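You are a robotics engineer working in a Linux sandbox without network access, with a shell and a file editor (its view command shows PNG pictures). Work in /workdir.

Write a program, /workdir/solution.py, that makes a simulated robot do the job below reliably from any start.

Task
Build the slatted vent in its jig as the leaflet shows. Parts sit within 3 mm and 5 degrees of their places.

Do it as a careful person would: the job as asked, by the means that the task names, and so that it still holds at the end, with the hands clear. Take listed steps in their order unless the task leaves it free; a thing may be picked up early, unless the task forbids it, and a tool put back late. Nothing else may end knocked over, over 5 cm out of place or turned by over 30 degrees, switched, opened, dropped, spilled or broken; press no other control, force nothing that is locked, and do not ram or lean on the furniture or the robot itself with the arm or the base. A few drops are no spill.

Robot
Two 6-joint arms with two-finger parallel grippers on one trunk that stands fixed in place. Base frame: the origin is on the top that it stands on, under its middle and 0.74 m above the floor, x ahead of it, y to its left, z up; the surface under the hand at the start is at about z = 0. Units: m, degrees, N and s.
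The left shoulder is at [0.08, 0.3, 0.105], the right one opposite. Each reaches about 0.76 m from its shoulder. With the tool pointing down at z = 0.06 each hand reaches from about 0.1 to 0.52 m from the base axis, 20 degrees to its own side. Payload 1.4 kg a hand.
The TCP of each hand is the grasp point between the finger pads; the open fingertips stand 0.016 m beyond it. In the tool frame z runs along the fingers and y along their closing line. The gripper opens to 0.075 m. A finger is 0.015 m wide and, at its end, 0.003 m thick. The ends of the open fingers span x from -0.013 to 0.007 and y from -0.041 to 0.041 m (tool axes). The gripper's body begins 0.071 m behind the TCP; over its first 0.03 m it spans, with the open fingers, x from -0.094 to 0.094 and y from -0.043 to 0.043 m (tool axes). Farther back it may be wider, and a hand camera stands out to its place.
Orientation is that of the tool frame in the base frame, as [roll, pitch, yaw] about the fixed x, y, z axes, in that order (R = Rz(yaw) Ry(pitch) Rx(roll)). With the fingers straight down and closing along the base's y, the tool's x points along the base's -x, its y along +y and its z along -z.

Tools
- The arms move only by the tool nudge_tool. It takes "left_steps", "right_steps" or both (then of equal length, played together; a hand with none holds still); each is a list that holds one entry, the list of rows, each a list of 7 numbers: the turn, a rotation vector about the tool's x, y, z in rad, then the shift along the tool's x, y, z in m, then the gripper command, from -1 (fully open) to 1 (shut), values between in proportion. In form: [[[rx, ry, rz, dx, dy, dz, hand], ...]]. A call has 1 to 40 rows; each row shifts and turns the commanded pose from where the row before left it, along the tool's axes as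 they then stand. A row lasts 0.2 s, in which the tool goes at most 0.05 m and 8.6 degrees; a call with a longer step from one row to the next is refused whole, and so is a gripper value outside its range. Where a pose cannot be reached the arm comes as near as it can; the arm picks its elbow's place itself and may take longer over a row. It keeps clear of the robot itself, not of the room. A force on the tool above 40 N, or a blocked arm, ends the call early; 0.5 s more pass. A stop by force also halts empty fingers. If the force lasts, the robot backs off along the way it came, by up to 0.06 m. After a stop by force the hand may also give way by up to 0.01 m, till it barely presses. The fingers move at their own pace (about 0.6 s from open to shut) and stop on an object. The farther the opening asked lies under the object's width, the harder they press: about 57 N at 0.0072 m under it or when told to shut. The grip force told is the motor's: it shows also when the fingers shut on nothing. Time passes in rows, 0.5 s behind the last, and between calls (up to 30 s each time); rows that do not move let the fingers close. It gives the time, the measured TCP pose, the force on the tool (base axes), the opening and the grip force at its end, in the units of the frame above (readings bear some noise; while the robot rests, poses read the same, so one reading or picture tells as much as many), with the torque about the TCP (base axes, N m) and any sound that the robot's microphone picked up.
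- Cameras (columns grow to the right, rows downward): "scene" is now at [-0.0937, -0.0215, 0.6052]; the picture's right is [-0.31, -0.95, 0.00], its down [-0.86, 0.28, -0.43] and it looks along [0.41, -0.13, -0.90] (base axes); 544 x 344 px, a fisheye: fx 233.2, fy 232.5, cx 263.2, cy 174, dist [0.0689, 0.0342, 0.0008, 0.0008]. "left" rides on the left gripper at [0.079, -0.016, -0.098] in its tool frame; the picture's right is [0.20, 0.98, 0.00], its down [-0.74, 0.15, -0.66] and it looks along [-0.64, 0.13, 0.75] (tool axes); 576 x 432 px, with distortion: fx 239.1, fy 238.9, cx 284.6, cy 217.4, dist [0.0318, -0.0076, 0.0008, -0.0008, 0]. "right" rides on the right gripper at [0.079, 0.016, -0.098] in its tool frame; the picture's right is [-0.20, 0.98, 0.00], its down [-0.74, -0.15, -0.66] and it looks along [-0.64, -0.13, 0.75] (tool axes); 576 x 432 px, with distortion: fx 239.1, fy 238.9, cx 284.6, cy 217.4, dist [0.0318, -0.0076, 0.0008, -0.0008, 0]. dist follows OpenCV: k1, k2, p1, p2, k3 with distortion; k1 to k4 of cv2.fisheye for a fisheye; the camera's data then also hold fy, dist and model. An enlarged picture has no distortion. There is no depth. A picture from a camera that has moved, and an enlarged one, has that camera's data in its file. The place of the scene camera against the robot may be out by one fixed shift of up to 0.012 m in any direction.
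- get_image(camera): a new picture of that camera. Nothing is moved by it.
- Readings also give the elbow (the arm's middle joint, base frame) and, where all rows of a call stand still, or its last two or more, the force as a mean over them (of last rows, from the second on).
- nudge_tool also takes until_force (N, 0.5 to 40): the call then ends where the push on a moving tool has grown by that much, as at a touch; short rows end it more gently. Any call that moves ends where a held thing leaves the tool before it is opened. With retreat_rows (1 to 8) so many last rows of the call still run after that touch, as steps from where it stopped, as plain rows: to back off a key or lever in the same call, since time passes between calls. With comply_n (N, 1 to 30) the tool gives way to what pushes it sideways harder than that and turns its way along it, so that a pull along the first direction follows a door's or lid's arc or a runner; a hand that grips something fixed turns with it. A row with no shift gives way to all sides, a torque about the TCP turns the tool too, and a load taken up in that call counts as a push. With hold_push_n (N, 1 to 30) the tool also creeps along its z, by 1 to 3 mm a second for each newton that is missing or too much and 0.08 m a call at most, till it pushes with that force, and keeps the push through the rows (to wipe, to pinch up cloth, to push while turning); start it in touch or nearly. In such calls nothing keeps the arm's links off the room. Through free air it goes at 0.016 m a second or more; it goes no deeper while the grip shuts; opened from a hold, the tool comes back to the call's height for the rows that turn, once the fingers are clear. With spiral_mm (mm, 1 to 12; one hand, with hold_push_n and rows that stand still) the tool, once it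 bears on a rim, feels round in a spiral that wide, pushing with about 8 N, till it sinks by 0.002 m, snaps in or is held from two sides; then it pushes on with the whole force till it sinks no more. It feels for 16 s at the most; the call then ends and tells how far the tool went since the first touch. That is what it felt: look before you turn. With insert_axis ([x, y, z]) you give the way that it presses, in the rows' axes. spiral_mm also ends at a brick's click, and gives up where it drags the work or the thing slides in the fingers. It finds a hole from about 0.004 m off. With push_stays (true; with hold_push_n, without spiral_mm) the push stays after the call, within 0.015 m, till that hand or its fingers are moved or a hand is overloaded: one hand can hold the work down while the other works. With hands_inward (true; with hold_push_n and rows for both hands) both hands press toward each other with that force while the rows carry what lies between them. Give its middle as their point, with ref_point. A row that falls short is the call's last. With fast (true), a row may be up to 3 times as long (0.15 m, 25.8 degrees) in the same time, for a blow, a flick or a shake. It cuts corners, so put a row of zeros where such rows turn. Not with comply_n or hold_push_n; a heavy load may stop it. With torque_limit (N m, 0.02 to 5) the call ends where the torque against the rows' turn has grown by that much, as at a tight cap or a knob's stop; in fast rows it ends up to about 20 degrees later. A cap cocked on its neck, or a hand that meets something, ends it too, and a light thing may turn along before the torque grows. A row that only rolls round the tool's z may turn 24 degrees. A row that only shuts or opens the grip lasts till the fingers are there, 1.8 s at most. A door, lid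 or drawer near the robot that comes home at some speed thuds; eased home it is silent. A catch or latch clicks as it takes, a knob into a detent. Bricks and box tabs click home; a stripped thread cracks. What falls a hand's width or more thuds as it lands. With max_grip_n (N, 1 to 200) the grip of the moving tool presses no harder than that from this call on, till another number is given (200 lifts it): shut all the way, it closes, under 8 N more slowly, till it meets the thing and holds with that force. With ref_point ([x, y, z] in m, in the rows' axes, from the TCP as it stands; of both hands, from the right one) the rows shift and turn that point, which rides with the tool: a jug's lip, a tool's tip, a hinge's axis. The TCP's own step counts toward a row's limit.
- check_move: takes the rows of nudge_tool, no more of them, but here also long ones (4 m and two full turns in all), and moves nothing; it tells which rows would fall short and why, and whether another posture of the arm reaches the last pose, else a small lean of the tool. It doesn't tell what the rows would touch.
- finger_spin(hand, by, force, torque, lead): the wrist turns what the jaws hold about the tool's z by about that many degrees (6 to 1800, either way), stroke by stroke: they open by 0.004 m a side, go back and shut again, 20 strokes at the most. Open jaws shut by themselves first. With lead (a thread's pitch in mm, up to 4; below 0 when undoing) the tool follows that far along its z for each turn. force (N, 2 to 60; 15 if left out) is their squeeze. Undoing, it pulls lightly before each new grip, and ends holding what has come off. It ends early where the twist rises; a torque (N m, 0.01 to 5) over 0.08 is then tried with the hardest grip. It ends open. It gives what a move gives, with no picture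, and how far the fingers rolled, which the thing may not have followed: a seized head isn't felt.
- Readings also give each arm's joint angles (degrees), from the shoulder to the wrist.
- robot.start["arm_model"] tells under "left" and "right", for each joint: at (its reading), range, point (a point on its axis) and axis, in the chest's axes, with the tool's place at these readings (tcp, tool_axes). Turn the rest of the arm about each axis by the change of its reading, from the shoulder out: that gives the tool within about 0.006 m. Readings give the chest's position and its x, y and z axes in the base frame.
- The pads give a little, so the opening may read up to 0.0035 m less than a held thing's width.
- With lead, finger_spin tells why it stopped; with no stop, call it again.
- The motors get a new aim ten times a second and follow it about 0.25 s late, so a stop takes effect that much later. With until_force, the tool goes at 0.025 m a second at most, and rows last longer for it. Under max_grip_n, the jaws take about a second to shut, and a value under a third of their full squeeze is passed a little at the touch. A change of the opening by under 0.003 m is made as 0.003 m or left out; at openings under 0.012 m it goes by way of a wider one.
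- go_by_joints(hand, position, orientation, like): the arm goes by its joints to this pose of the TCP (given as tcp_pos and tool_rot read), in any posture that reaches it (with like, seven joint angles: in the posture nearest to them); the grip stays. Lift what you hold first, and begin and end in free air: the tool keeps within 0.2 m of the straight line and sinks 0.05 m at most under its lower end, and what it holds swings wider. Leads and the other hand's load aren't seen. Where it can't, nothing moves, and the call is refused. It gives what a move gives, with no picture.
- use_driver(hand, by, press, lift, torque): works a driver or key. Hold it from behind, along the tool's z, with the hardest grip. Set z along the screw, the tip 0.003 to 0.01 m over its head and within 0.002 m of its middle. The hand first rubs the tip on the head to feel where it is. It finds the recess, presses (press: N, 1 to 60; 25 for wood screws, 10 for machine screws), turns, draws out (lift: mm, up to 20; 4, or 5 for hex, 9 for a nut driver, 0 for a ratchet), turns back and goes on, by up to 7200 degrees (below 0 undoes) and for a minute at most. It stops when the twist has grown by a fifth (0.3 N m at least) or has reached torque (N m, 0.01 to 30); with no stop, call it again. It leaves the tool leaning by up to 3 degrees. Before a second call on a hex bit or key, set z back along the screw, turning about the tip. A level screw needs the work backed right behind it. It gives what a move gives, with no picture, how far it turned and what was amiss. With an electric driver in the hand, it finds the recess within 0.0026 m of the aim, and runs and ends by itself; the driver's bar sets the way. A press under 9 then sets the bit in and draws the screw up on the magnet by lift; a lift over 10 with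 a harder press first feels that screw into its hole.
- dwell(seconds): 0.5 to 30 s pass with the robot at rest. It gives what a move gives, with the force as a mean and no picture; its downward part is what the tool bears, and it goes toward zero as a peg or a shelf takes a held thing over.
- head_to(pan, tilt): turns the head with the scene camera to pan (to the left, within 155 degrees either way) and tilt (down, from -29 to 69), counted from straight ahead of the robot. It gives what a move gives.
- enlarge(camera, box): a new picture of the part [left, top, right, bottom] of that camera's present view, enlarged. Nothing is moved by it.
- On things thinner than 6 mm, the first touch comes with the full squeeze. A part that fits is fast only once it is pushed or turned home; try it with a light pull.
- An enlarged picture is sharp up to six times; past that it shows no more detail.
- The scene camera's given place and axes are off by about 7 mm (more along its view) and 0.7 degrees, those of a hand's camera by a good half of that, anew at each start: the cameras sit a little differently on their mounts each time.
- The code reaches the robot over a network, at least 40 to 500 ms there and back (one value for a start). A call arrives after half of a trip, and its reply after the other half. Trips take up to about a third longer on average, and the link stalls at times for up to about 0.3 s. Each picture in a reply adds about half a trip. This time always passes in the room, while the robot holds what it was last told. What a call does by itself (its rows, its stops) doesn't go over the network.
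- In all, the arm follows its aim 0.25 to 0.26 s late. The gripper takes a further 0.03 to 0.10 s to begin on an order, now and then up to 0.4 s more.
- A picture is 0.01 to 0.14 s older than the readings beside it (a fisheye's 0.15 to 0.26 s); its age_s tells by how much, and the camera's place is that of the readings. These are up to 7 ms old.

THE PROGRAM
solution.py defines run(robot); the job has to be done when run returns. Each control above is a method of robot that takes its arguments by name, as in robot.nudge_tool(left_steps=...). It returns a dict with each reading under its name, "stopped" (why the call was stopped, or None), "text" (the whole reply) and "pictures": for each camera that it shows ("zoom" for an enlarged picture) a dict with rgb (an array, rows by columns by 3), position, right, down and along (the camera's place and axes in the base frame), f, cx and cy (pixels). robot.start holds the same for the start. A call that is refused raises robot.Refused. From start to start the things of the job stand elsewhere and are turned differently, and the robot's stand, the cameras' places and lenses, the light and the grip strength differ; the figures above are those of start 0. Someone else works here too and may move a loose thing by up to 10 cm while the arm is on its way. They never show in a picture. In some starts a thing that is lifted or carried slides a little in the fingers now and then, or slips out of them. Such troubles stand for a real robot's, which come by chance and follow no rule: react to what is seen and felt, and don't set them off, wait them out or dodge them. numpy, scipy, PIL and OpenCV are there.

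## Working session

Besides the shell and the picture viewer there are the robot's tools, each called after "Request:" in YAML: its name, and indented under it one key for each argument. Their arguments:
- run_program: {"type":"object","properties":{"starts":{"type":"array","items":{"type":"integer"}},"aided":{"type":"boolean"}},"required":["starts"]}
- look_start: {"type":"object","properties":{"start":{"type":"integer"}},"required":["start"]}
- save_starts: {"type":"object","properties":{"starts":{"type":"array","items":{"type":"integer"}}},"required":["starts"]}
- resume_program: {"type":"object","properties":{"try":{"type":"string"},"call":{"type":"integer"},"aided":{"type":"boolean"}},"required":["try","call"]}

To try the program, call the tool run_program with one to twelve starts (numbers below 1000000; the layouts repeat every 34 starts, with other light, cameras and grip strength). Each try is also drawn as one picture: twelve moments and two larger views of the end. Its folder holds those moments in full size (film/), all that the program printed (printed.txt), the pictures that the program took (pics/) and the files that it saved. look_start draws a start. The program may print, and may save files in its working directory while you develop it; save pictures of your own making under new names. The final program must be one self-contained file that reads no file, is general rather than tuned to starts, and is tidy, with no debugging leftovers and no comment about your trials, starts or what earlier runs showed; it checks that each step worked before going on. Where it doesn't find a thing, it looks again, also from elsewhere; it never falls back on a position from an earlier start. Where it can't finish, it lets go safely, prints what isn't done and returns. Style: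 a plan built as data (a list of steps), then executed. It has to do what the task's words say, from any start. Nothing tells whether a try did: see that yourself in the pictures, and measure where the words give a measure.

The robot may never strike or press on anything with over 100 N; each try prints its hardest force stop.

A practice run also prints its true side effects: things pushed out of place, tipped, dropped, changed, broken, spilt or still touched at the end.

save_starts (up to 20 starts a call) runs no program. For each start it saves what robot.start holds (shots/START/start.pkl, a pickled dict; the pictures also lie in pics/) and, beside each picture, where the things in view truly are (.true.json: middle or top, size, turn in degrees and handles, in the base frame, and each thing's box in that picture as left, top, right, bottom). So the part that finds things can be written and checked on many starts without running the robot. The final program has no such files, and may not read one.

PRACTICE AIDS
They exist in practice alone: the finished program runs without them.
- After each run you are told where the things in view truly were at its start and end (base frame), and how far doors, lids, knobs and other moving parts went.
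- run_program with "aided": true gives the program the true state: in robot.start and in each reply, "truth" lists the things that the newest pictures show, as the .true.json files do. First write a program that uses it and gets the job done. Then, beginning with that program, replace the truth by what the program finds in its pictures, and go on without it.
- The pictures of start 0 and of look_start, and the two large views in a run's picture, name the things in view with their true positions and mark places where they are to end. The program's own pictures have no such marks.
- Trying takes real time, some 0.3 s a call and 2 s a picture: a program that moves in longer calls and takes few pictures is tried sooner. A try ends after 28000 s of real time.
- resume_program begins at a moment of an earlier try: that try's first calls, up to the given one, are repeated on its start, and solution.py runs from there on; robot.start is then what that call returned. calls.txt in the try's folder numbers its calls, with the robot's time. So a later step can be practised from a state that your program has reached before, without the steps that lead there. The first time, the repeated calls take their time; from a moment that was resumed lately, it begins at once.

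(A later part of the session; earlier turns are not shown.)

```bash
cd /workdir; for r in 030_start50 031_start38; do echo $r; grep -E "STEP|PICK|INSERT|SET_DOWN|HAND_OVER|PUSH |SETBACK|INJECT|STOPPED|SURVEY|SEATED|REREAD|EXCEPTION" runs/$r/log.txt | cut -c1-230; done
```

```text
030_start50
  58     0 ==== STEP near jamb real 47s
  58     0 PICK near jamb at [338. 539.  23.] up [0. 0. 1.] left cost 0.5 z [ 0.17  0.   -0.98] tip [ 0.  0. -0.] tilt 0 open 38 short 0
  72   193 INSERT [230.  54.  35.] left cost 0.5 z [ 0.17  0.   -0.98] tip [ 0.  0. -0.] tilt 0 open 28 short 0
  99   241  REREAD near jamb as far jamb [-1. -1.  1.]
  99   241  SETBACK the far jamb had been misread
 108   260   SURVEY missing {} jig [298.92  54.61] [('far jamb', [243.0, 51.0, 35.0], [-0.0, 0.0, 1.0], 'est-true [-0.1  0.5  0.2] y90.0 t0'), ('near jamb', [334.0, 263.0, 9.0], [0.0, -1.0, 0.0], 'est-true [-0.5  1.2 -0. ] y-15.0 
 109   260 PICK far jamb at [230.  55.  35.] up [-0.  0.  1.] left cost 0.0 z [-0.  0. -1.] tip [-0.  0.  7.] tilt 0 open 38 short 0
 122   301 SET_DOWN [155.  55.  23.] left cost 0.0 z [-0. -0. -1.] tip [-0.  0.  8.] tilt 0 open 28 short 0
 145   342 PICK near jamb at [320. 268.   9.] up [ 0. -1.  0.] left cost 2.4 z [-0.  1. -0.] tip [90.  7. -0.] tilt 0 open 66 short 0
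 159   370 HAND_OVER [260.   0. 200.] right cost 0.0 z [-0.  0. -1.] tip [ 0.  0. -1.] tilt 0 open 40 short 0
 164   388  REREAD near jamb as near jamb [-1.  1. -1.]
 164   388  SETBACK the near jamb had been misread
 169   405  SET_DOWN [330. 305.   9.] left cost 1.2 z [-0.    0.99  0.13] tip [-95.   5.   0.] tilt 0 open 63 short 2
 199   453   SURVEY missing {} jig [298.92  54.61] []
 200   453 PICK near jamb at [329. 305.   9.] up [ 0. -1.  0.] left cost 1.9 z [ 0.  1. -0.] tip [60.  7. -0.] tilt 0 open 66 short 0
 210   483 HAND_OVER [340.   0. 170.] right cost 0.0 z [-0.  0. -1.] tip [ 0.  0. -1.] tilt 0 open 40 short 0
 230   534 INSERT [230.  54.  35.] right cost 0.0 z [-0.   -0.01 -1.  ] tip [ 1. -0. -4.] tilt 0 open 29 short 0
 262   600  SEATED near jamb out 0.3 est-true [-0.2 -0.1  0.1] y-90.0 t0 [  0.0  -0.1   0.1| 0.10 -0.15 -0.10]
 262   600 ==== STEP far jamb real 378s
 262   600 PICK far jamb at [155.  56.  23.] up [ 0. -0.  1.] left cost 1.0 z [ 0.34 -0.   -0.94] tip [0. 0. 1.] tilt 0 open 38 short 0
 279   648 INSERT [368.  55.  35.] left cost 2.1 z [ 0.34 -0.   -0.94] tip [0. 0. 1.] tilt 0 open 28 short 0
 307   704  SEATED far jamb out 0.5 est-true [-0.2  0.2  0.3] y-90.0 t0 [ -0.4   0.2   0.3| 0.06  0.55 -0.09]
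 307   704 ==== STEP left end board real 453s
 307   704 PICK end board at [451. 140.  23.] up [-0. -0.  1.] left cost 0.2 z [ 0.  0. -1.] tip [0. 0. 3.] tilt 0 open 32 short 0
 325   745 INSERT [298. 177.  35.] left cost 0.0 z [ 0.  0. -1.] tip [0. 0. 3.] tilt 0 open 22 short 0
 342   777  SEATED left end board out 0.4 est-true [-0.5  0.4  0.2] y90.0 t0 [ -1.5   0.2   0.2| 1.10 -0.02  0.27]
 342   777 ==== STEP right end board real 504s
 342   777 PICK end board at [499. 127.  23.] up [-0.  0.  1.] left cost 1.7 z [ 0.5   0.   -0.87] tip [0. 0. 6.] tilt 0 open 32 short 0
 358   811 INSERT [300. -67.  35.] left cost 1.5 z [ 0.5   0.   -0.87] tip [0. 0. 6.] tilt 0 open 22 short 0
 390   867  SEATED right end board out -0.4 est-true [-0.5 -0.  -0.5] y90.0 t0 [ -0.5   0.2  -0.5|-0.15 -0.08  0.27]
 390   867 ==== STEP slat 1 real 576s
 390   867 PICK slat at [ 276. -163.   28.] up [-0.  0.  1.] right cost 0.0 z [ 0.  0. -1.] tip [ 0.  0. 12.] tilt 0 open 26 short 0
 406   912 INSERT [298. 140.  38.] right cost 0.0 z [ 0.  0. -1.] tip [ 0.  0. 12.] tilt 0 open 16 short 0
 427   950  SEATED slat 1 out 0.6 est-true [0.4 0.5 0.2] y-90.0 t45 [ -0.6   0.1  -0.1|-0.22  0.44  0.38]
031_start38
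 364     0 ==== STEP far jamb real 352s
 364     0 PUSH far jamb at [374. -98.  37.] by [  0.  -0. -14.] right cost 0.3 z [ 0.02 -0.04 -1.  ] tip [-85.   1.  28.] tilt 0 open 0 short 0
 366   716  REREAD far jamb as far jamb [-1.  1. -1.]
 366   716  SETBACK the far jamb had been misread
 374   729   SURVEY missing {} jig [303.88 -99.41] [('end board', [467.0, 0.0, 11.0], [0.07, 1.0, -0.05], 'est-true [ 3.2 -0.7 -4.9] y0.0 t84'), ('far jamb', [382.0, -98.0, 37.0], [0.02, 0.03, -1.0], 'est-true [ 1.3 -6.7 -1.3] y90
 375   729 PICK far jamb at [374. -97.  37.] up [ 0.02  0.03 -1.  ] left cost 2.0 z [-0.5  -0.    0.87] tip [ 30.   0. -10.] tilt 0 open 38 short 0
 390   765 HAND_OVER [340.   0. 170.] right cost 0.5 z [-0.17  0.   -0.98] tip [ 0.  0. -0.] tilt 0 open 40 short 0
 392   773  SETBACK the right arm has no clear way
 394   776  SET_DOWN [180. -49.  23.] left cost 0.0 z [-0.48 -0.    0.88] tip [30. -0. -6.] tilt 0 open 29 short 0
 429   830   SURVEY missing {} jig [303.88 -99.41] [('end board', [467.0, 1.0, 14.0], [0.11, 0.99, -0.11], 'est-true [ 2.9  0.1 -2.1] y0.0 t84')]
 430   830 PICK far jamb at [181. -51.  23.] up [ 0.  0. -1.] left cost 0.5 z [-0. -0.  1.] tip [30.  0. -7.] tilt 0 open 38 short 0
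 441   857 HAND_OVER [260.   0. 200.] right cost 0.0 z [-0.  0. -1.] tip [ 0.  0. -1.] tilt 0 open 40 short 0
 462   903 INSERT [373. -99.  35.] right cost 0.0 z [ 0.  0. -1.] tip [-1. -0. -1.] tilt 0 open 29 short 0
 491   958  SEATED far jamb out 0.3 est-true [ 0.5 -0.2 -0.1] y-90.0 t0 [  0.3  -0.2  -0.1| 0.08 -1.11  0.02]
 491   958 ==== STEP left end board real 536s
 491   958 PICK end board at [456.   2.  16.] up [ 0.11  0.99 -0.11] left cost 2.8 z [-0.5  -0.87 -0.  ] tip [35. -1. -0.] tilt 0 open 66 short 0
 509  1002 HAND_OVER [340.   0. 170.] right cost 0.5 z [ 0.17  0.   -0.98] tip [0. 0. 4.] tilt 0 open 34 short 0
 529  1042 INSERT [304.  23.  35.] right cost 0.0 z [ 0.19 -0.01 -0.98] tip [-1.  0.  5.] tilt 0 open 23 short 0
 562  1092  SEATED left end board out -0.3 est-true [ 0.2  0.4 -0.4] y90.0 t0 [ -0.8   0.2  -0.4| 0.03  0.08 -0.02]
 562  1092 ==== STEP right end board real 636s
 562  1092 PICK end board at [ 514. -262.   23.] up [0. 0. 1.] right cost 0.1 z [ 0.  0. -1.] tip [0. 0. 3.] tilt 0 open 32 short 0
 576  1120 INSERT [ 303. -222.   35.] right cost 0.0 z [ 0.  0. -1.] tip [0. 0. 3.] tilt 0 open 22 short 0
 596  1153  SEATED right end board out -0.2 est-true [ 0.2 -0.5 -0.3] y90.0 t0 [ -0.8  -0.3  -0.3|-0.01  0.04 -0.24]
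 596  1153 ==== STEP slat 1 real 685s
 596  1153 PICK slat at [ 279. -317.   28.] up [0.   0.02 1.  ] right cost 0.0 z [ 0.  0. -1.] tip [ 0.  0. 12.] tilt 0 open 26 short 0
 608  1176 INSERT [304. -14.  38.] right cost 0.0 z [ 0.  0. -1.] tip [ 0.  0. 12.] tilt 0 open 16 short 0
 629  1209  SEATED slat 1 out 0.2 est-true [0.6 0.9 0. ] y-90.0 t45 [ -0.4   0.5  -0.3| 0.08  0.30 -0.03]
```

```bash
cd /workdir; cat src/build.py; python3 src/build.py; python3 /tmp/un.py; awk 'length>120' solution.py | head; grep -nE "truth|pickle|open\(|debug|start[0-9]|trial|TODO" solution.py | head; sed -n 1,45p solution.py; cp solution.py /tmp/solution_v8.py
```

```text
import glob,sys
s=''.join(open(f).read() for f in sorted(glob.glob('/workdir/src/[a-z]_*.py')))
conf=[a for a in sys.argv[1:] if '=' in a]
for extra in sys.argv[1:]:
    if '=' not in extra: s+='\n\n'+open(f'/workdir/src/{extra}.py').read()
s=s.replace('#CONFIG','\n'.join(conf))
open('/workdir/solution.py','w').write(s)
compile(s,'solution.py','exec')
print(len(s.splitlines()),'lines')
2503 lines
"""Builds the slatted vent in its jig: jambs, end boards, slats, dowels, long and short facings.

Everything on the bench is a polyhedral model whose pose is fitted to edges in the pictures.
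The same fits tell where the hands truly are, so each part is steered by sight to its seat.
"""
import itertools
from collections import Counter, namedtuple

import cv2
import numpy as np
from scipy.optimize import least_squares, linprog
from scipy.spatial import ConvexHull
from scipy.spatial.transform import Rotation

MM = 1e-3
DEG = np.pi / 180
HANDS = ("left", "right")
UP = np.array([0, 0, 1.0])


# ---------------------------------------------------------------- poses

def pose(position=(0, 0, 0), rotation=None):
    T = np.eye(4)
    T[:3, 3] = position
    if rotation is not None:
        T[:3, :3] = rotation
    return T


def turn(vector):
    return cv2.Rodrigues(np.array(vector, float))[0]


def turn_of(R):
    return Rotation.from_matrix(R[:3, :3]).as_rotvec()


def rot(axis, degrees):
    """A turn about the x, y or z axis, as a pose."""
    return pose(rotation=turn(np.eye(3)["xyz".index(axis)] * degrees * DEG))


def inv(T):
    return pose(-T[:3, :3].T @ T[:3, 3], T[:3, :3].T)
```

Request:
run_program:
  starts: [32,33,66,67,69,72,73,74,75,76,77,78]
  aided: false

```text
start 32: the program ran to its end; ended at 1390 s after 707 calls; force stops 0; side effects: none; picture: runs/032_start32/film.png
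truly, at the start (base frame, m): near jamb middle [0.4, 0.24, 0.023], turned 5.0 degrees; end board middle [0.44, 0.12, 0.023], turned -3.0 degrees; long facing middle [0.348, 0.374, 0.006], turned 3.0 degrees; short facing middle [0.405, -0.239, 0.006], turned -178.0 degrees; far jamb middle [0.309, 0.301, 0.023], turned 3.0 degrees; end board middle [0.536, 0.05, 0.023], turned 17.0 degrees; long facing middle [0.291, 0.465, 0.006], turned -6.0 degrees; short facing middle [0.5, -0.293, 0.006], turned 12.0 degrees; cedar slat middle [0.288, -0.167, 0.028], turned -90.0 degrees; cedar slat middle [0.288, -0.205, 0.028], turned -90.0 degrees; cedar slat middle [0.288, -0.243, 0.028], turned -90.0 degrees; cedar slat middle [0.288, -0.281, 0.028], turned -90.0 degrees; cedar slat middle [0.288, -0.319, 0.028], turned -90.0 degrees; cedar slat middle [0.288, -0.357, 0.028], turned -90.0 degrees; dowel middle [0.465, -0.061, 0.022], turned -90.0 degrees; dowel middle [0.465, -0.099, 0.022], turned -90.0 degrees
truly, at the end (base frame, m): near jamb middle [0.243, 0.05, 0.035], turned -90.0 degrees; end board middle [0.311, 0.172, 0.035], turned -90.0 degrees; long facing middle [0.381, 0.051, 0.064], turned -90.0 degrees; short facing middle [0.312, 0.188, 0.064], turned -90.0 degrees; far jamb middle [0.381, 0.05, 0.035], turned -90.0 degrees; end board middle [0.312, -0.072, 0.035], turned 90.0 degrees; long facing middle [0.242, 0.051, 0.064], turned -90.0 degrees; short facing middle [0.311, -0.087, 0.064], turned 90.0 degrees; cedar slat middle [0.311, 0.135, 0.038], turned -90.0 degrees; cedar slat middle [0.311, 0.101, 0.038], turned -90.0 degrees; cedar slat middle [0.311, 0.067, 0.038], turned -90.0 degrees; cedar slat middle [0.311, 0.033, 0.038], turned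 -90.0 degrees; cedar slat middle [0.312, -0.001, 0.038], turned -90.0 degrees; cedar slat middle [0.312, -0.035, 0.038], turned -90.0 degrees; dowel middle [0.243, 0.187, 0.055], turned -56.0 degrees; dowel middle [0.381, 0.187, 0.055], turned -34.0 degrees
The vent is built.

start 33: the program ran to its end; ended at 1350 s after 710 calls; force stops 0; side effects: none; picture: runs/032_start33/film.png
truly, at the start (base frame, m): near jamb middle [0.346, 0.261, 0.023], turned 1.0 degrees; end board middle [0.466, 0.172, 0.023], turned 26.0 degrees; long facing middle [0.381, 0.365, 0.006], turned -5.0 degrees; short facing middle [0.496, -0.238, 0.006], turned -163.0 degrees; far jamb middle [0.317, 0.304, 0.023], turned 2.0 degrees; end board middle [0.529, 0.07, 0.023], turned 1.0 degrees; long facing middle [0.274, 0.519, 0.006], turned -164.0 degrees; short facing middle [0.373, -0.445, 0.006], turned 102.0 degrees; cedar slat middle [0.288, -0.167, 0.028], turned -90.0 degrees; cedar slat middle [0.288, -0.205, 0.028], turned -90.0 degrees; cedar slat middle [0.288, -0.243, 0.028], turned -90.0 degrees; cedar slat middle [0.288, -0.281, 0.028], turned -90.0 degrees; cedar slat middle [0.288, -0.319, 0.028], turned -90.0 degrees; cedar slat middle [0.288, -0.357, 0.028], turned -90.0 degrees; dowel middle [0.465, -0.061, 0.022], turned -90.0 degrees; dowel middle [0.465, -0.099, 0.022], turned -90.0 degrees
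truly, at the end (base frame, m): near jamb middle [0.243, 0.05, 0.035], turned -90.0 degrees; end board middle [0.311, 0.172, 0.035], turned 90.0 degrees; long facing middle [0.381, 0.05, 0.064], turned -90.0 degrees; short facing middle [0.311, -0.087, 0.064], turned 90.0 degrees; far jamb middle [0.381, 0.05, 0.035], turned -90.0 degrees; end board middle [0.311, -0.072, 0.035], turned 90.0 degrees; long facing middle [0.242, 0.05, 0.064], turned 90.0 degrees; short facing middle [0.311, 0.187, 0.064], turned -90.0 degrees; cedar slat middle [0.311, 0.135, 0.038], turned -90.0 degrees; cedar slat middle [0.311, 0.101, 0.038], turned -90.0 degrees; cedar slat middle [0.311, 0.067, 0.038], turned -90.0 degrees; cedar slat middle [0.312, 0.033, 0.038], turned -90.0 degrees; cedar slat middle [0.311, -0.001, 0.038], turned -90.0 degrees; cedar slat middle [0.311, -0.035, 0.038], turned -90.0 degrees; dowel middle [0.242, 0.186, 0.055], turned -11.0 degrees; dowel middle [0.381, 0.187, 0.055], turned -34.0 degrees
Setback: the right arm was stopped (stopped in row 5 (right hand): the held thing left the tool; the commanded pose is now the measured one).
The vent is built.

start 66: the program ran to its end; ended at 1360 s after 818 calls; force stops 0; side effects: none; picture: runs/032_start66/film.png
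truly, at the start (base frame, m): near jamb middle [0.4, 0.24, 0.023], turned 5.0 degrees; end board middle [0.44, 0.12, 0.023], turned -3.0 degrees; long facing middle [0.348, 0.374, 0.006], turned 3.0 degrees; short facing middle [0.405, -0.239, 0.006], turned -178.0 degrees; far jamb middle [0.309, 0.301, 0.023], turned 3.0 degrees; end board middle [0.536, 0.05, 0.023], turned 17.0 degrees; long facing middle [0.291, 0.465, 0.006], turned -6.0 degrees; short facing middle [0.5, -0.293, 0.006], turned 12.0 degrees; cedar slat middle [0.288, -0.167, 0.028], turned -90.0 degrees; cedar slat middle [0.288, -0.205, 0.028], turned -90.0 degrees; cedar slat middle [0.288, -0.243, 0.028], turned -90.0 degrees; cedar slat middle [0.288, -0.281, 0.028], turned -90.0 degrees; cedar slat middle [0.288, -0.319, 0.028], turned -90.0 degrees; cedar slat middle [0.288, -0.357, 0.028], turned -90.0 degrees; dowel middle [0.465, -0.061, 0.022], turned -90.0 degrees; dowel middle [0.465, -0.099, 0.022], turned -90.0 degrees
truly, at the end (base frame, m): near jamb middle [0.243, 0.05, 0.035], turned -90.0 degrees; end board middle [0.311, 0.172, 0.035], turned -90.0 degrees; long facing middle [0.381, 0.051, 0.064], turned -90.0 degrees; short facing middle [0.311, 0.188, 0.064], turned -90.0 degrees; far jamb middle [0.381, 0.05, 0.035], turned -90.0 degrees; end board middle [0.312, -0.072, 0.035], turned 90.0 degrees; long facing middle [0.242, 0.051, 0.064], turned -90.0 degrees; short facing middle [0.311, -0.087, 0.064], turned -90.0 degrees; cedar slat middle [0.311, 0.135, 0.038], turned -90.0 degrees; cedar slat middle [0.311, 0.101, 0.038], turned -90.0 degrees; cedar slat middle [0.311, 0.067, 0.038], turned -90.0 degrees; cedar slat middle [0.312, 0.033, 0.038], turned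 -90.0 degrees; cedar slat middle [0.311, -0.001, 0.038], turned -90.0 degrees; cedar slat middle [0.312, -0.035, 0.038], turned -90.0 degrees; dowel middle [0.242, 0.186, 0.055], turned -56.0 degrees; dowel middle [0.381, 0.187, 0.055], turned -34.0 degrees
Setback: the long facing is not where it was.
The vent is built.

start 67: the program ran to its end; ended at 4922 s after 2253 calls; force stops 0; side effects: none; picture: runs/032_start67/film.png
truly, at the start (base frame, m): near jamb middle [0.346, 0.261, 0.023], turned 1.0 degrees; end board middle [0.466, 0.172, 0.023], turned 26.0 degrees; long facing middle [0.381, 0.365, 0.006], turned -5.0 degrees; short facing middle [0.496, -0.238, 0.006], turned -163.0 degrees; far jamb middle [0.317, 0.304, 0.023], turned 2.0 degrees; end board middle [0.529, 0.07, 0.023], turned 1.0 degrees; long facing middle [0.274, 0.519, 0.006], turned -164.0 degrees; short facing middle [0.373, -0.445, 0.006], turned 102.0 degrees; cedar slat middle [0.288, -0.167, 0.028], turned -90.0 degrees; cedar slat middle [0.288, -0.205, 0.028], turned -90.0 degrees; cedar slat middle [0.288, -0.243, 0.028], turned -90.0 degrees; cedar slat middle [0.288, -0.281, 0.028], turned -90.0 degrees; cedar slat middle [0.288, -0.319, 0.028], turned -90.0 degrees; cedar slat middle [0.288, -0.357, 0.028], turned -90.0 degrees; dowel middle [0.465, -0.061, 0.022], turned -90.0 degrees; dowel middle [0.465, -0.099, 0.022], turned -90.0 degrees
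truly, at the end (base frame, m): near jamb middle [0.243, 0.05, 0.035], turned -90.0 degrees; end board middle [0.312, 0.172, 0.035], turned 90.0 degrees; long facing middle [0.38, 0.051, 0.064], turned -90.0 degrees; short facing middle [0.311, -0.087, 0.064], turned -90.0 degrees; far jamb middle [0.381, 0.05, 0.035], turned -90.0 degrees; end board middle [0.311, -0.072, 0.035], turned 90.0 degrees; long facing middle [0.242, 0.051, 0.064], turned 90.0 degrees; short facing middle [0.313, 0.188, 0.064], turned -90.0 degrees; cedar slat middle [0.312, 0.135, 0.038], turned -90.0 degrees; cedar slat middle [0.312, 0.101, 0.038], turned -90.0 degrees; cedar slat middle [0.311, 0.067, 0.038], turned -90.0 degrees; cedar slat middle [0.311, 0.033, 0.038], turned -90.0 degrees; cedar slat middle [0.311, -0.001, 0.038], turned -90.0 degrees; cedar slat middle [0.311, -0.035, 0.038], turned -90.0 degrees; dowel middle [0.243, 0.187, 0.055], turned -11.0 degrees; dowel middle [0.381, 0.187, 0.055], turned -34.0 degrees
The far jamb has left its seat.
Setback: the fingers have no room at the far jamb.
Setback: no hand can bring the far jamb to its place.
Setback: no hand can bring the far jamb to its place.
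Setback: no hand can bring the far jamb to its place.
Setback: no hand can bring the far jamb to its place.
Setback: no hand can bring the far jamb to its place.
Setback: no hand can bring the far jamb to its place.
Setback: no hand can bring the far jamb to its place.
Setback: no hand can bring the far jamb to its place.
Setback: no hand can bring the far jamb to its place.
Setback: no hand can bring the far jamb to its place.
Setback: no hand can bring the far jamb to its place.
Setback: no hand can bring the far jamb to its place.
Setback: no hand can bring the far jamb to its place.
Setback: no hand can bring the far jamb to its place.
Setback: no hand can bring the far jamb to its place.
Setback: no hand can bring the far jamb to its place.
Setback: no hand can bring the far jamb to its place.
Setback: no hand can bring the far jamb to its place.
Not done: far jamb.

start 69: the program ran to its end; ended at 1587 s after 813 calls; force stops 0; side effects: none; picture: runs/032_start69/film.png
truly, at the start (base frame, m): near jamb middle [0.328, 0.212, 0.023], turned -3.0 degrees; end board middle [0.444, 0.111, 0.023], turned 162.0 degrees; long facing middle [0.355, 0.315, 0.006], turned 177.0 degrees; short facing middle [0.418, -0.492, 0.006], turned 159.0 degrees; far jamb middle [0.338, 0.264, 0.023], turned 0.0 degrees; end board middle [0.514, 0.005, 0.023], turned -177.0 degrees; long facing middle [0.245, 0.476, 0.006], turned 158.0 degrees; short facing middle [0.551, -0.35, 0.006], turned 162.0 degrees; cedar slat middle [0.288, -0.217, 0.028], turned -90.0 degrees; cedar slat middle [0.288, -0.255, 0.028], turned -90.0 degrees; cedar slat middle [0.288, -0.293, 0.028], turned -90.0 degrees; cedar slat middle [0.288, -0.331, 0.028],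 turned -90.0 degrees; cedar slat middle [0.288, -0.369, 0.028], turned -90.0 degrees; cedar slat middle [0.288, -0.407, 0.028], turned -90.0 degrees; dowel middle [0.465, -0.035, 0.022], turned -90.0 degrees; dowel middle [0.465, -0.073, 0.022], turned -90.0 degrees
truly, at the end (base frame, m): near jamb middle [0.243, 0.0, 0.035], turned -90.0 degrees; end board middle [0.312, 0.122, 0.035], turned 90.0 degrees; long facing middle [0.381, 0.0, 0.064], turned 90.0 degrees; short facing middle [0.312, 0.137, 0.064], turned -90.0 degrees; far jamb middle [0.381, 0.0, 0.035], turned -90.0 degrees; end board middle [0.311, -0.122, 0.035], turned -90.0 degrees; long facing middle [0.242, 0.0, 0.064], turned 90.0 degrees; short facing middle [0.311, -0.138, 0.064], turned 90.0 degrees; cedar slat middle [0.311, 0.084, 0.038], turned -90.0 degrees; cedar slat middle [0.311, 0.05, 0.038], turned -90.0 degrees; cedar slat middle [0.311, 0.016, 0.038], turned -90.0 degrees; cedar slat middle [0.311, -0.018, 0.038], turned -90.0 degrees; cedar slat middle [0.311, -0.052, 0.038], turned -90.0 degrees; cedar slat middle [0.311, -0.086, 0.038], turned -90.0 degrees; dowel middle [0.242, 0.136, 0.055], turned -11.0 degrees; dowel middle [0.382, 0.136, 0.055], turned -101.0 degrees
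Setback: the right arm was stopped (stopped in row 6 (right hand): the held thing left the tool; the commanded pose is now the measured one).
The vent is built.

start 72: the program ran to its end; ended at 1584 s after 793 calls; force stops 0; side effects: none; picture: runs/032_start72/film.png
truly, at the start (base frame, m): near jamb middle [0.379, 0.114, 0.023], turned -1.0 degrees; end board middle [0.523, -0.263, 0.023], turned -5.0 degrees; long facing middle [0.36, 0.228, 0.006], turned -2.0 degrees; short facing middle [0.41, -0.405, 0.006], turned 2.0 degrees; far jamb middle [0.234, 0.168, 0.023], turned 176.0 degrees; end board middle [0.472, 0.019, 0.023], turned 54.0 degrees; long facing middle [0.395, 0.325, 0.006], turned -13.0 degrees; short facing middle [0.533, -0.467, 0.006], turned 168.0 degrees; cedar slat middle [0.288, -0.317, 0.028], turned -90.0 degrees; cedar slat middle [0.288, -0.355, 0.028], turned -90.0 degrees; cedar slat middle [0.288, -0.393, 0.028], turned -90.0 degrees; cedar slat middle [0.288, -0.431, 0.028], turned -90.0 degrees; cedar slat middle [0.288, -0.469, 0.028], turned -90.0 degrees; cedar slat middle [0.288, -0.507, 0.028], turned -90.0 degrees; dowel middle [0.465, -0.135, 0.022], turned -90.0 degrees; dowel middle [0.465, -0.173, 0.022], turned -90.0 degrees
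truly, at the end (base frame, m): near jamb middle [0.243, -0.1, 0.035], turned -90.0 degrees; end board middle [0.311, 0.022, 0.035], turned -90.0 degrees; long facing middle [0.242, -0.1, 0.064], turned -90.0 degrees; short facing middle [0.312, 0.037, 0.064], turned 90.0 degrees; far jamb middle [0.381, -0.1, 0.035], turned -90.0 degrees; end board middle [0.311, -0.222, 0.035], turned -90.0 degrees; long facing middle [0.381, -0.101, 0.064], turned -90.0 degrees; short facing middle [0.312, -0.238, 0.064], turned 90.0 degrees; cedar slat middle [0.311, -0.015, 0.038], turned -90.0 degrees; cedar slat middle [0.311, -0.049, 0.038], turned -90.0 degrees; cedar slat middle [0.311, -0.083, 0.038], turned -90.0 degrees; cedar slat middle [0.311, -0.117, 0.038], turned -90.0 degrees; cedar slat middle [0.311, -0.151, 0.038], turned -90.0 degrees; cedar slat middle [0.311, -0.185, 0.038], turned -90.0 degrees; dowel middle [0.242, 0.036, 0.055], turned -56.0 degrees; dowel middle [0.381, 0.036, 0.055], turned -34.0 degrees
Setback: the short facing is not where it was.
The vent is built.

start 73: the program ran to its end; ended at 1551 s after 769 calls; force stops 0; side effects: none; picture: runs/032_start73/film.png
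truly, at the start (base frame, m): near jamb middle [0.407, 0.198, 0.023], turned -1.0 degrees; end board middle [0.443, 0.086, 0.023], turned -1.0 degrees; long facing middle [0.356, 0.339, 0.006], turned 3.0 degrees; short facing middle [0.412, -0.282, 0.006], turned 3.0 degrees; far jamb middle [0.328, 0.262, 0.023], turned 3.0 degrees; end board middle [0.518, 0.094, 0.023], turned -8.0 degrees; long facing middle [0.25, 0.44, 0.006], turned 168.0 degrees; short facing middle [0.493, -0.349, 0.006], turned -7.0 degrees; cedar slat middle [0.288, -0.217, 0.028], turned -90.0 degrees; cedar slat middle [0.288, -0.255, 0.028], turned -90.0 degrees; cedar slat middle [0.288, -0.293, 0.028], turned -90.0 degrees; cedar slat middle [0.288, -0.331, 0.028], turned -90.0 degrees; cedar slat middle [0.288, -0.369, 0.028], turned -90.0 degrees; cedar slat middle [0.288, -0.407, 0.028], turned -90.0 degrees; dowel middle [0.465, -0.073, 0.022], turned -90.0 degrees; dowel middle [0.465, -0.111, 0.022], turned -90.0 degrees
truly, at the end (base frame, m): near jamb middle [0.243, 0.0, 0.035], turned -90.0 degrees; end board middle [0.312, 0.122, 0.035], turned 90.0 degrees; long facing middle [0.38, 0.0, 0.064], turned -90.0 degrees; short facing middle [0.311, -0.137, 0.064], turned -90.0 degrees; far jamb middle [0.381, 0.0, 0.035], turned -90.0 degrees; end board middle [0.312, -0.122, 0.035], turned 90.0 degrees; long facing middle [0.242, 0.001, 0.064], turned 90.0 degrees; short facing middle [0.311, 0.138, 0.064], turned -90.0 degrees; cedar slat middle [0.312, 0.085, 0.038], turned -90.0 degrees; cedar slat middle [0.312, 0.051, 0.038], turned -90.0 degrees; cedar slat middle [0.312, 0.017, 0.038], turned -90.0 degrees; cedar slat middle [0.312, -0.017, 0.038], turned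 -90.0 degrees; cedar slat middle [0.312, -0.051, 0.038], turned -90.0 degrees; cedar slat middle [0.312, -0.085, 0.038], turned -90.0 degrees; dowel middle [0.243, 0.137, 0.055], turned -34.0 degrees; dowel middle [0.381, 0.136, 0.055], turned -101.0 degrees
Setback: the left arm was stopped (stopped in row 6 (left hand): the held thing left the tool; the commanded pose is now the measured one).
The vent is built.

start 74: the program ran to its end; ended at 1323 s after 769 calls; force stops 0; side effects: none; picture: runs/032_start74/film.png
truly, at the start (base frame, m): near jamb middle [0.34, 0.142, 0.023], turned -177.0 degrees; end board middle [0.516, 0.024, 0.023], turned 143.0 degrees; long facing middle [0.371, 0.271, 0.006], turned 177.0 degrees; short facing middle [0.416, -0.365, 0.006], turned -1.0 degrees; far jamb middle [0.355, 0.199, 0.023], turned 4.0 degrees; end board middle [0.429, -0.173, 0.023], turned -177.0 degrees; long facing middle [0.379, 0.394, 0.006], turned -5.0 degrees; short facing middle [0.497, -0.398, 0.006], turned 11.0 degrees; cedar slat middle [0.288, -0.267, 0.028], turned -90.0 degrees; cedar slat middle [0.288, -0.305, 0.028], turned -90.0 degrees; cedar slat middle [0.288, -0.343, 0.028], turned -90.0 degrees; cedar slat middle [0.288, -0.381, 0.028], turned -90.0 degrees; cedar slat middle [0.288, -0.419, 0.028], turned -90.0 degrees; cedar slat middle [0.288, -0.457, 0.028], turned -90.0 degrees; dowel middle [0.465, -0.085, 0.022], turned -90.0 degrees; dowel middle [0.465, -0.123, 0.022], turned -90.0 degrees
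truly, at the end (base frame, m): near jamb middle [0.243, -0.05, 0.035], turned -90.0 degrees; end board middle [0.312, -0.172, 0.035], turned 90.0 degrees; long facing middle [0.382, -0.049, 0.064], turned 90.0 degrees; short facing middle [0.312, -0.187, 0.064], turned -90.0 degrees; far jamb middle [0.381, -0.05, 0.035], turned -90.0 degrees; end board middle [0.312, 0.072, 0.035], turned 90.0 degrees; long facing middle [0.242, -0.049, 0.064], turned -90.0 degrees; short facing middle [0.311, 0.088, 0.064], turned 90.0 degrees; cedar slat middle [0.312, 0.035, 0.038], turned -90.0 degrees; cedar slat middle [0.311, 0.001, 0.038], turned -90.0 degrees; cedar slat middle [0.311, -0.033, 0.038], turned -90.0 degrees; cedar slat middle [0.311, -0.067, 0.038], turned -90.0 degrees; cedar slat middle [0.311, -0.101, 0.038], turned -90.0 degrees; cedar slat middle [0.311, -0.135, 0.038], turned -90.0 degrees; dowel middle [0.381, 0.086, 0.055], turned -56.0 degrees; dowel middle [0.242, 0.087, 0.055], turned 101.0 degrees
The vent is built.

start 75: the program ran to its end; ended at 1350 s after 841 calls; force stops 0; side effects: none; picture: runs/032_start75/film.png
truly, at the start (base frame, m): near jamb middle [0.392, 0.195, 0.023], turned -5.0 degrees; end board middle [0.451, 0.087, 0.023], turned 1.0 degrees; long facing middle [0.357, 0.317, 0.006], turned -4.0 degrees; far jamb middle [0.307, 0.258, 0.023], turned 3.0 degrees; end board middle [0.517, 0.026, 0.023], turned -171.0 degrees; long facing middle [0.395, 0.493, 0.006], turned -18.0 degrees; short facing middle [0.504, -0.287, 0.006], turned -160.0 degrees; cedar slat middle [0.288, -0.217, 0.028], turned -90.0 degrees; cedar slat middle [0.288, -0.255, 0.028], turned -90.0 degrees; cedar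 slat middle [0.288, -0.293, 0.028], turned -90.0 degrees; cedar slat middle [0.288, -0.331, 0.028], turned -90.0 degrees; cedar slat middle [0.288, -0.369, 0.028], turned -90.0 degrees; cedar slat middle [0.288, -0.407, 0.028], turned -90.0 degrees; dowel middle [0.465, -0.035, 0.022], turned -90.0 degrees; dowel middle [0.465, -0.073, 0.022], turned -90.0 degrees; dowel middle [0.465, -0.111, 0.022], turned -90.0 degrees
truly, at the end (base frame, m): near jamb middle [0.243, 0.0, 0.035], turned -90.0 degrees; end board middle [0.312, 0.122, 0.035], turned 90.0 degrees; long facing middle [0.381, -0.001, 0.064], turned -90.0 degrees; short facing middle [0.311, -0.137, 0.064], turned 90.0 degrees; far jamb middle [0.381, 0.0, 0.035], turned -90.0 degrees; end board middle [0.312, -0.122, 0.035], turned -90.0 degrees; long facing middle [0.243, 0.0, 0.064], turned -90.0 degrees; short facing middle [0.312, 0.136, 0.064], turned -90.0 degrees; cedar slat middle [0.312, 0.084, 0.038], turned -90.0 degrees; cedar slat middle [0.312, 0.05, 0.038], turned -90.0 degrees; cedar slat middle [0.312, 0.016, 0.038], turned -90.0 degrees; cedar slat middle [0.312, -0.018, 0.038], turned -90.0 degrees; cedar slat middle [0.312, -0.052, 0.038], turned -90.0 degrees; cedar slat middle [0.312, -0.086, 0.038], turned -90.0 degrees; dowel middle [0.243, 0.136, 0.055], turned -11.0 degrees; dowel middle [0.381, 0.136, 0.055], turned -100.0 degrees
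The vent is built.

start 76: the program ran to its end; ended at 1402 s after 769 calls; force stops 0; side effects: none; picture: runs/032_start76/film.png
truly, at the start (base frame, m): near jamb middle [0.297, 0.205, 0.023], turned -3.0 degrees; end board middle [0.449, 0.094, 0.023], turned 9.0 degrees; long facing middle [0.441, 0.326, 0.006], turned 2.0 degrees; short facing middle [0.41, -0.514, 0.006], turned 67.0 degrees; far jamb middle [0.368, 0.257, 0.023], turned -3.0 degrees; end board middle [0.496, 0.148, 0.023], turned 5.0 degrees; long facing middle [0.29, 0.472, 0.006], turned 13.0 degrees; short facing middle [0.532, -0.27, 0.006], turned -9.0 degrees; cedar slat middle [0.288, -0.217, 0.028], turned -90.0 degrees; cedar slat middle [0.288, -0.255, 0.028], turned -90.0 degrees; cedar slat middle [0.288, -0.293, 0.028], turned -90.0 degrees; cedar slat middle [0.288, -0.331, 0.028], turned -90.0 degrees; cedar slat middle [0.288, -0.369, 0.028], turned -90.0 degrees; cedar slat middle [0.288, -0.407, 0.028], turned -90.0 degrees; dowel middle [0.465, -0.035, 0.022], turned -90.0 degrees; dowel middle [0.465, -0.073, 0.022], turned -90.0 degrees
truly, at the end (base frame, m): near jamb middle [0.243, 0.0, 0.035], turned -90.0 degrees; end board middle [0.312, -0.122, 0.035], turned 90.0 degrees; long facing middle [0.38, 0.0, 0.064], turned -90.0 degrees; short facing middle [0.311, -0.137, 0.064], turned 90.0 degrees; far jamb middle [0.381, 0.0, 0.035], turned -90.0 degrees; end board middle [0.311, 0.122, 0.035], turned -90.0 degrees; long facing middle [0.242, 0.0, 0.064], turned -90.0 degrees; short facing middle [0.312, 0.137, 0.064], turned -90.0 degrees; cedar slat middle [0.311, 0.084, 0.038], turned -90.0 degrees; cedar slat middle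 [0.312, 0.05, 0.038], turned -90.0 degrees; cedar slat middle [0.311, 0.016, 0.038], turned -90.0 degrees; cedar slat middle [0.312, -0.018, 0.038], turned -90.0 degrees; cedar slat middle [0.311, -0.052, 0.038], turned -90.0 degrees; cedar slat middle [0.312, -0.086, 0.038], turned -90.0 degrees; dowel middle [0.242, 0.136, 0.055], turned -34.0 degrees; dowel middle [0.381, 0.136, 0.055], turned -101.0 degrees
The vent is built.

start 77: the program ran to its end; ended at 1470 s after 805 calls; force stops 0; side effects: none; picture: runs/032_start77/film.png
truly, at the start (base frame, m): near jamb middle [0.344, 0.207, 0.023], turned -1.0 degrees; end board middle [0.443, 0.096, 0.023], turned 8.0 degrees; long facing middle [0.39, 0.32, 0.006], turned 5.0 degrees; short facing middle [0.458, -0.34, 0.006], turned -168.0 degrees; far jamb middle [0.391, 0.249, 0.023], turned 2.0 degrees; end board middle [0.539, 0.038, 0.023], turned 6.0 degrees; long facing middle [0.282, 0.402, 0.006], turned -7.0 degrees; short facing middle [0.511, -0.141, 0.006], turned 174.0 degrees; cedar slat middle [0.288, -0.217, 0.028], turned -90.0 degrees; cedar slat middle [0.288, -0.255, 0.028], turned -90.0 degrees; cedar slat middle [0.288, -0.293, 0.028], turned -90.0 degrees; cedar slat middle [0.288, -0.331, 0.028], turned -90.0 degrees; cedar slat middle [0.288, -0.369, 0.028], turned -90.0 degrees; cedar slat middle [0.288, -0.407, 0.028], turned -90.0 degrees; dowel middle [0.465, -0.073, 0.022], turned -90.0 degrees; dowel middle [0.465, -0.111, 0.022], turned -90.0 degrees
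truly, at the end (base frame, m): near jamb middle [0.243, 0.0, 0.035], turned -90.0 degrees; end board middle [0.311, 0.122, 0.035], turned 90.0 degrees; long facing middle [0.381, 0.0, 0.064], turned -90.0 degrees; short facing middle [0.312, 0.136, 0.064], turned -90.0 degrees; far jamb middle [0.381, 0.0, 0.035], turned -90.0 degrees; end board middle [0.311, -0.122, 0.035], turned 90.0 degrees; long facing middle [0.242, 0.0, 0.064], turned -90.0 degrees; short facing middle [0.311, -0.138, 0.064], turned 90.0 degrees; cedar slat middle [0.311, 0.085, 0.038], turned -90.0 degrees; cedar slat middle [0.311, 0.051, 0.038], turned -90.0 degrees; cedar slat middle [0.311, 0.017, 0.038], turned -90.0 degrees; cedar slat middle [0.311, -0.017, 0.038], turned -90.0 degrees; cedar slat middle [0.311, -0.051, 0.038], turned -90.0 degrees; cedar slat middle [0.311, -0.085, 0.038], turned -90.0 degrees; dowel middle [0.243, 0.136, 0.055], turned -11.0 degrees; dowel middle [0.381, 0.136, 0.055], turned -97.0 degrees
The vent is built.

start 78: the program ran to its end; ended at 1489 s after 731 calls; force stops 0; side effects: none; picture: runs/032_start78/film.png
truly, at the start (base frame, m): near jamb middle [0.295, 0.173, 0.023], turned -4.0 degrees; end board middle [0.448, 0.064, 0.023], turned -30.0 degrees; long facing middle [0.391, 0.285, 0.006], turned 4.0 degrees; short facing middle [0.404, -0.384, 0.006], turned -175.0 degrees; far jamb middle [0.287, 0.229, 0.023], turned 0.0 degrees; end board middle [0.54, -0.153, 0.023], turned 2.0 degrees; long facing middle [0.302, 0.415, 0.006], turned 166.0 degrees; short facing middle [0.491, -0.35, 0.006], turned 6.0 degrees; cedar slat middle [0.288, -0.267, 0.028], turned -90.0 degrees; cedar slat middle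 [0.288, -0.305, 0.028], turned -90.0 degrees; cedar slat middle [0.288, -0.343, 0.028], turned -90.0 degrees; cedar slat middle [0.288, -0.381, 0.028], turned -90.0 degrees; cedar slat middle [0.288, -0.419, 0.028], turned -90.0 degrees; cedar slat middle [0.288, -0.457, 0.028], turned -90.0 degrees; dowel middle [0.465, -0.085, 0.022], turned -90.0 degrees; dowel middle [0.465, -0.123, 0.022], turned -90.0 degrees
truly, at the end (base frame, m): near jamb middle [0.243, -0.05, 0.035], turned -90.0 degrees; end board middle [0.312, 0.072, 0.035], turned -90.0 degrees; long facing middle [0.381, -0.05, 0.064], turned -90.0 degrees; short facing middle [0.312, 0.087, 0.064], turned -90.0 degrees; far jamb middle [0.381, -0.05, 0.035], turned -90.0 degrees; end board middle [0.312, -0.172, 0.035], turned 90.0 degrees; long facing middle [0.242, -0.05, 0.064], turned 90.0 degrees; short facing middle [0.311, -0.187, 0.064], turned 90.0 degrees; cedar slat middle [0.311, 0.034, 0.038], turned -90.0 degrees; cedar slat middle [0.311, 0.0, 0.038], turned -90.0 degrees; cedar slat middle [0.311, -0.034, 0.038], turned -90.0 degrees; cedar slat middle [0.311, -0.068, 0.038], turned -90.0 degrees; cedar slat middle [0.311, -0.102, 0.038], turned -90.0 degrees; cedar slat middle [0.312, -0.136, 0.038], turned -90.0 degrees; dowel middle [0.381, 0.086, 0.055], turned -59.0 degrees; dowel middle [0.242, -0.187, 0.055], turned 175.0 degrees
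The vent is built.
```

```bash
cd /workdir; r=runs/032_start67; ls $r; grep -n "enlarge" $r/calls.txt | awk '{print $1,$2}' | tr '\n' ';' | cut -c1-2500; echo; ls $r/pics | wc -l; ls $r/pics | grep zoom | tr '\n' ' ' | cut -c1-2500
```

```text
calls.txt
film
film.png
pics
printed.txt
solution.py
20:20 50.1;21:21 50.7;22:22 51.3;23:23 51.9;55:55 172.6;59:59 182.5;62:62 186.3;67:67 194.6;85:85 236.2;88:88 240.5;91:91 244.8;94:94 249.1;97:97 253.3;100:100 257.6;104:104 270.2;107:107 274.2;112:112 282.4;134:134 323.8;137:137 327.7;140:140 332.0;143:143 337.3;148:148 345.0;175:175 405.4;178:178 409.4;181:181 413.9;184:184 419.4;189:189 427.2;207:207 476.9;210:210 480.9;214:214 488.4;218:218 497.9;222:222 507.3;225:225 513.1;230:230 520.7;250:250 561.5;253:253 565.6;256:256 569.7;260:260 577.2;263:263 582.8;268:268 590.4;288:288 629.8;291:291 633.9;294:294 638.0;298:298 645.1;301:301 650.8;306:306 658.4;326:326 697.9;329:329 701.9;332:332 706.0;336:336 713.2;339:339 718.9;344:344 726.6;370:370 775.7;374:374 783.4;377:377 789.1;382:382 796.8;400:400 833.4;403:403 837.6;406:406 841.8;409:409 846.3;413:413 854.1;416:416 858.6;421:421 866.7;443:443 915.8;446:446 920.0;449:449 924.2;452:452 928.5;455:455 932.6;458:458 936.9;461:461 941.7;464:464 946.3;469:469 954.1;494:494 1017.8;497:497 1021.9;500:500 1026.2;503:503 1030.9;506:506 1035.6;509:509 1039.5;514:514 1047.3;534:534 1101.4;537:537 1105.9;540:540 1110.8;543:543 1115.5;548:548 1123.5;571:571 1177.2;574:574 1181.4;577:577 1185.7;580:580 1190.1;583:583 1194.8;588:588 1202.6;605:605 1246.4;608:608 1250.9;611:611 1255.3;614:614 1259.9;617:617 1264.6;622:622 1272.5;646:646 1322.4;649:649 1326.9;652:652 1331.4;655:655 1336.0;658:658 1340.5;661:661 1345.1;664:664 1349.9;667:667 1354.5;672:672 1362.2;692:692 1440.6;695:695 1445.1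;698:698 1449.5;701:701 1454.3;704:704 1458.3;731:731 1524.9;734:734 1529.4;737:737 1533.7;740:740 1537.9;743:743 1542.1;746:746 1546.3;749:749 1551.1;752:752 1555.2;757:757 1562.7;776:776 1612.4;779:779 1616.7;782:782 1621.5;785:785 1625.7;790:790 1632.9;795:795 1640.6;797:797 1653.3;798:798 1659.6;799:799 1661.2;800:800 1661.8;801:801 1662.4;802:802 1663.0;803:803 1663.6;807:807 1676.5;810:810 1681.3;813:813 1687.9;816:816 1693.7;817:817 1695.5;830:830 1726.1;831:831 1726.7;832:832 1727.3;833:833 1727.8;837:837 1740.7;840:840 1745.6;843:843 1752.1;846:846 1757.8;851:851 1775.6;854:854 1780.8;857:857 1787.8;860:860 1793.8;861:861 1794.9;862:862 1800.4;863:863 1802.1;865:865 1808.7;866:866 1810.4;867:867 1811.1;868:868 1811.7;869:869 1812.2;870:870 1812.8;874:874 1825.8;877:877 1830.8;880:880 1837.4;883:883 1843.2;888:888 1860.7;891:891 1866.1;894:894 1873.2;897:897 1879.5;898:898 1880.6;899:899 1887.0;900:900 1888.5;905:905 1899.4;906:906 1901.2;907:907 1901.9;908:908 1902.5;909:909

2720
026_zoom.json 026_zoom.png 027_zoom.json 027_zoom.png 028_zoom.json 028_zoom.png 029_zoom.json 029_zoom.png 070_zoom.json 070_zoom.png 075_zoom.json 075_zoom.png 078_zoom.json 078_zoom.png 084_zoom.json 084_zoom.png 1001_zoom.json 1001_zoom.png 1002_zoom.json 1002_zoom.png 1003_zoom.json 1003_zoom.png 1004_zoom.json 1004_zoom.png 1005_zoom.json 1005_zoom.png 1006_zoom.json 1006_zoom.png 1010_zoom.json 1010_zoom.png 1013_zoom.json 1013_zoom.png 1016_zoom.json 1016_zoom.png 1019_zoom.json 1019_zoom.png 1025_zoom.json 1025_zoom.png 1028_zoom.json 1028_zoom.png 1031_zoom.json 1031_zoom.png 1034_zoom.json 1034_zoom.png 1035_zoom.json 1035_zoom.png 1036_zoom.json 1036_zoom.png 1037_zoom.json 1037_zoom.png 1042_zoom.json 1042_zoom.png 1043_zoom.json 1043_zoom.png 1044_zoom.json 1044_zoom.png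 1045_zoom.json 1045_zoom.png 1046_zoom.json 1046_zoom.png 1047_zoom.json 1047_zoom.png 1051_zoom.json 1051_zoom.png 1054_zoom.json 1054_zoom.png 1057_zoom.json 1057_zoom.png 105_zoom.json 105_zoom.png 1060_zoom.json 1060_zoom.png 1065_zoom.json 1065_zoom.png 1069_zoom.json 1069_zoom.png 1072_zoom.json 1072_zoom.png 1075_zoom.json 1075_zoom.png 1076_zoom.json 1076_zoom.png 1077_zoom.json 1077_zoom.png 1078_zoom.json 1078_zoom.png 1080_zoom.json 1080_zoom.png 1081_zoom.json 1081_zoom.png 1082_zoom.json 1082_zoom.png 1083_zoom.json 1083_zoom.png 1084_zoom.json 1084_zoom.png 1085_zoom.json 1085_zoom.png 1089_zoom.json 1089_zoom.png 108_zoom.json 108_zoom.png 1092_zoom.json 1092_zoom.png 1095_zoom.json 1095_zoom.png 1098_zoom.json 1098_zoom.png 1103_zoom.json 1103_zoom.png 1106_zoom.json 1106_zoom.png 1109_zoom.json 1109_zoom.png 1112_zoom.json 1112_zoom.png 1113_zoom.json 1113_zoom.png 1114_zoom.json 1114_zoom.png 1115_zoom.json 1115_zoom.png 1121_zoom.json 1121_zoom.png 1122_zoom.json 1122_zoom.png 1123_zoom.json 1123_zoom.png 1124_zoom.json 1124_zoom.png 1125_zoom.json 1125_zoom.png 1126_zoom.json 1126_zoom.png 112_zoom.json 112_zoom.png 1130_zoom.json 1130_zoom.png 1133_zoom.json 1133_zoom.png 1136_zoom.json 1136_zoom.png 1139_zoom.json 1139_zoom.png 1144_zoom.json 1144_zoom.png 1147_zoom.json 1147_zoom.png 1150_zoom.json 1150_zoom.png 1153_zoom.json 1153_zoom.png 1154_zoom.json 1154_zoom.png 1155_zoom.json 1155_zoom.png 1156_zoom.json 1156_zoom.png 1158_zoom.json 1158_zoom.png 1159_zoom.json 1159_zoom.png 115_zoom.json 115_zoom.png 1160_zoom.json 1160_zoom.png 1161_zoom.json 1161_zoom.png 1162_zoom.json 1162_zoom.png 1163_zoom.json 1163_zoom.png 1167_zoom.json 1167_zoom.png 1
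```

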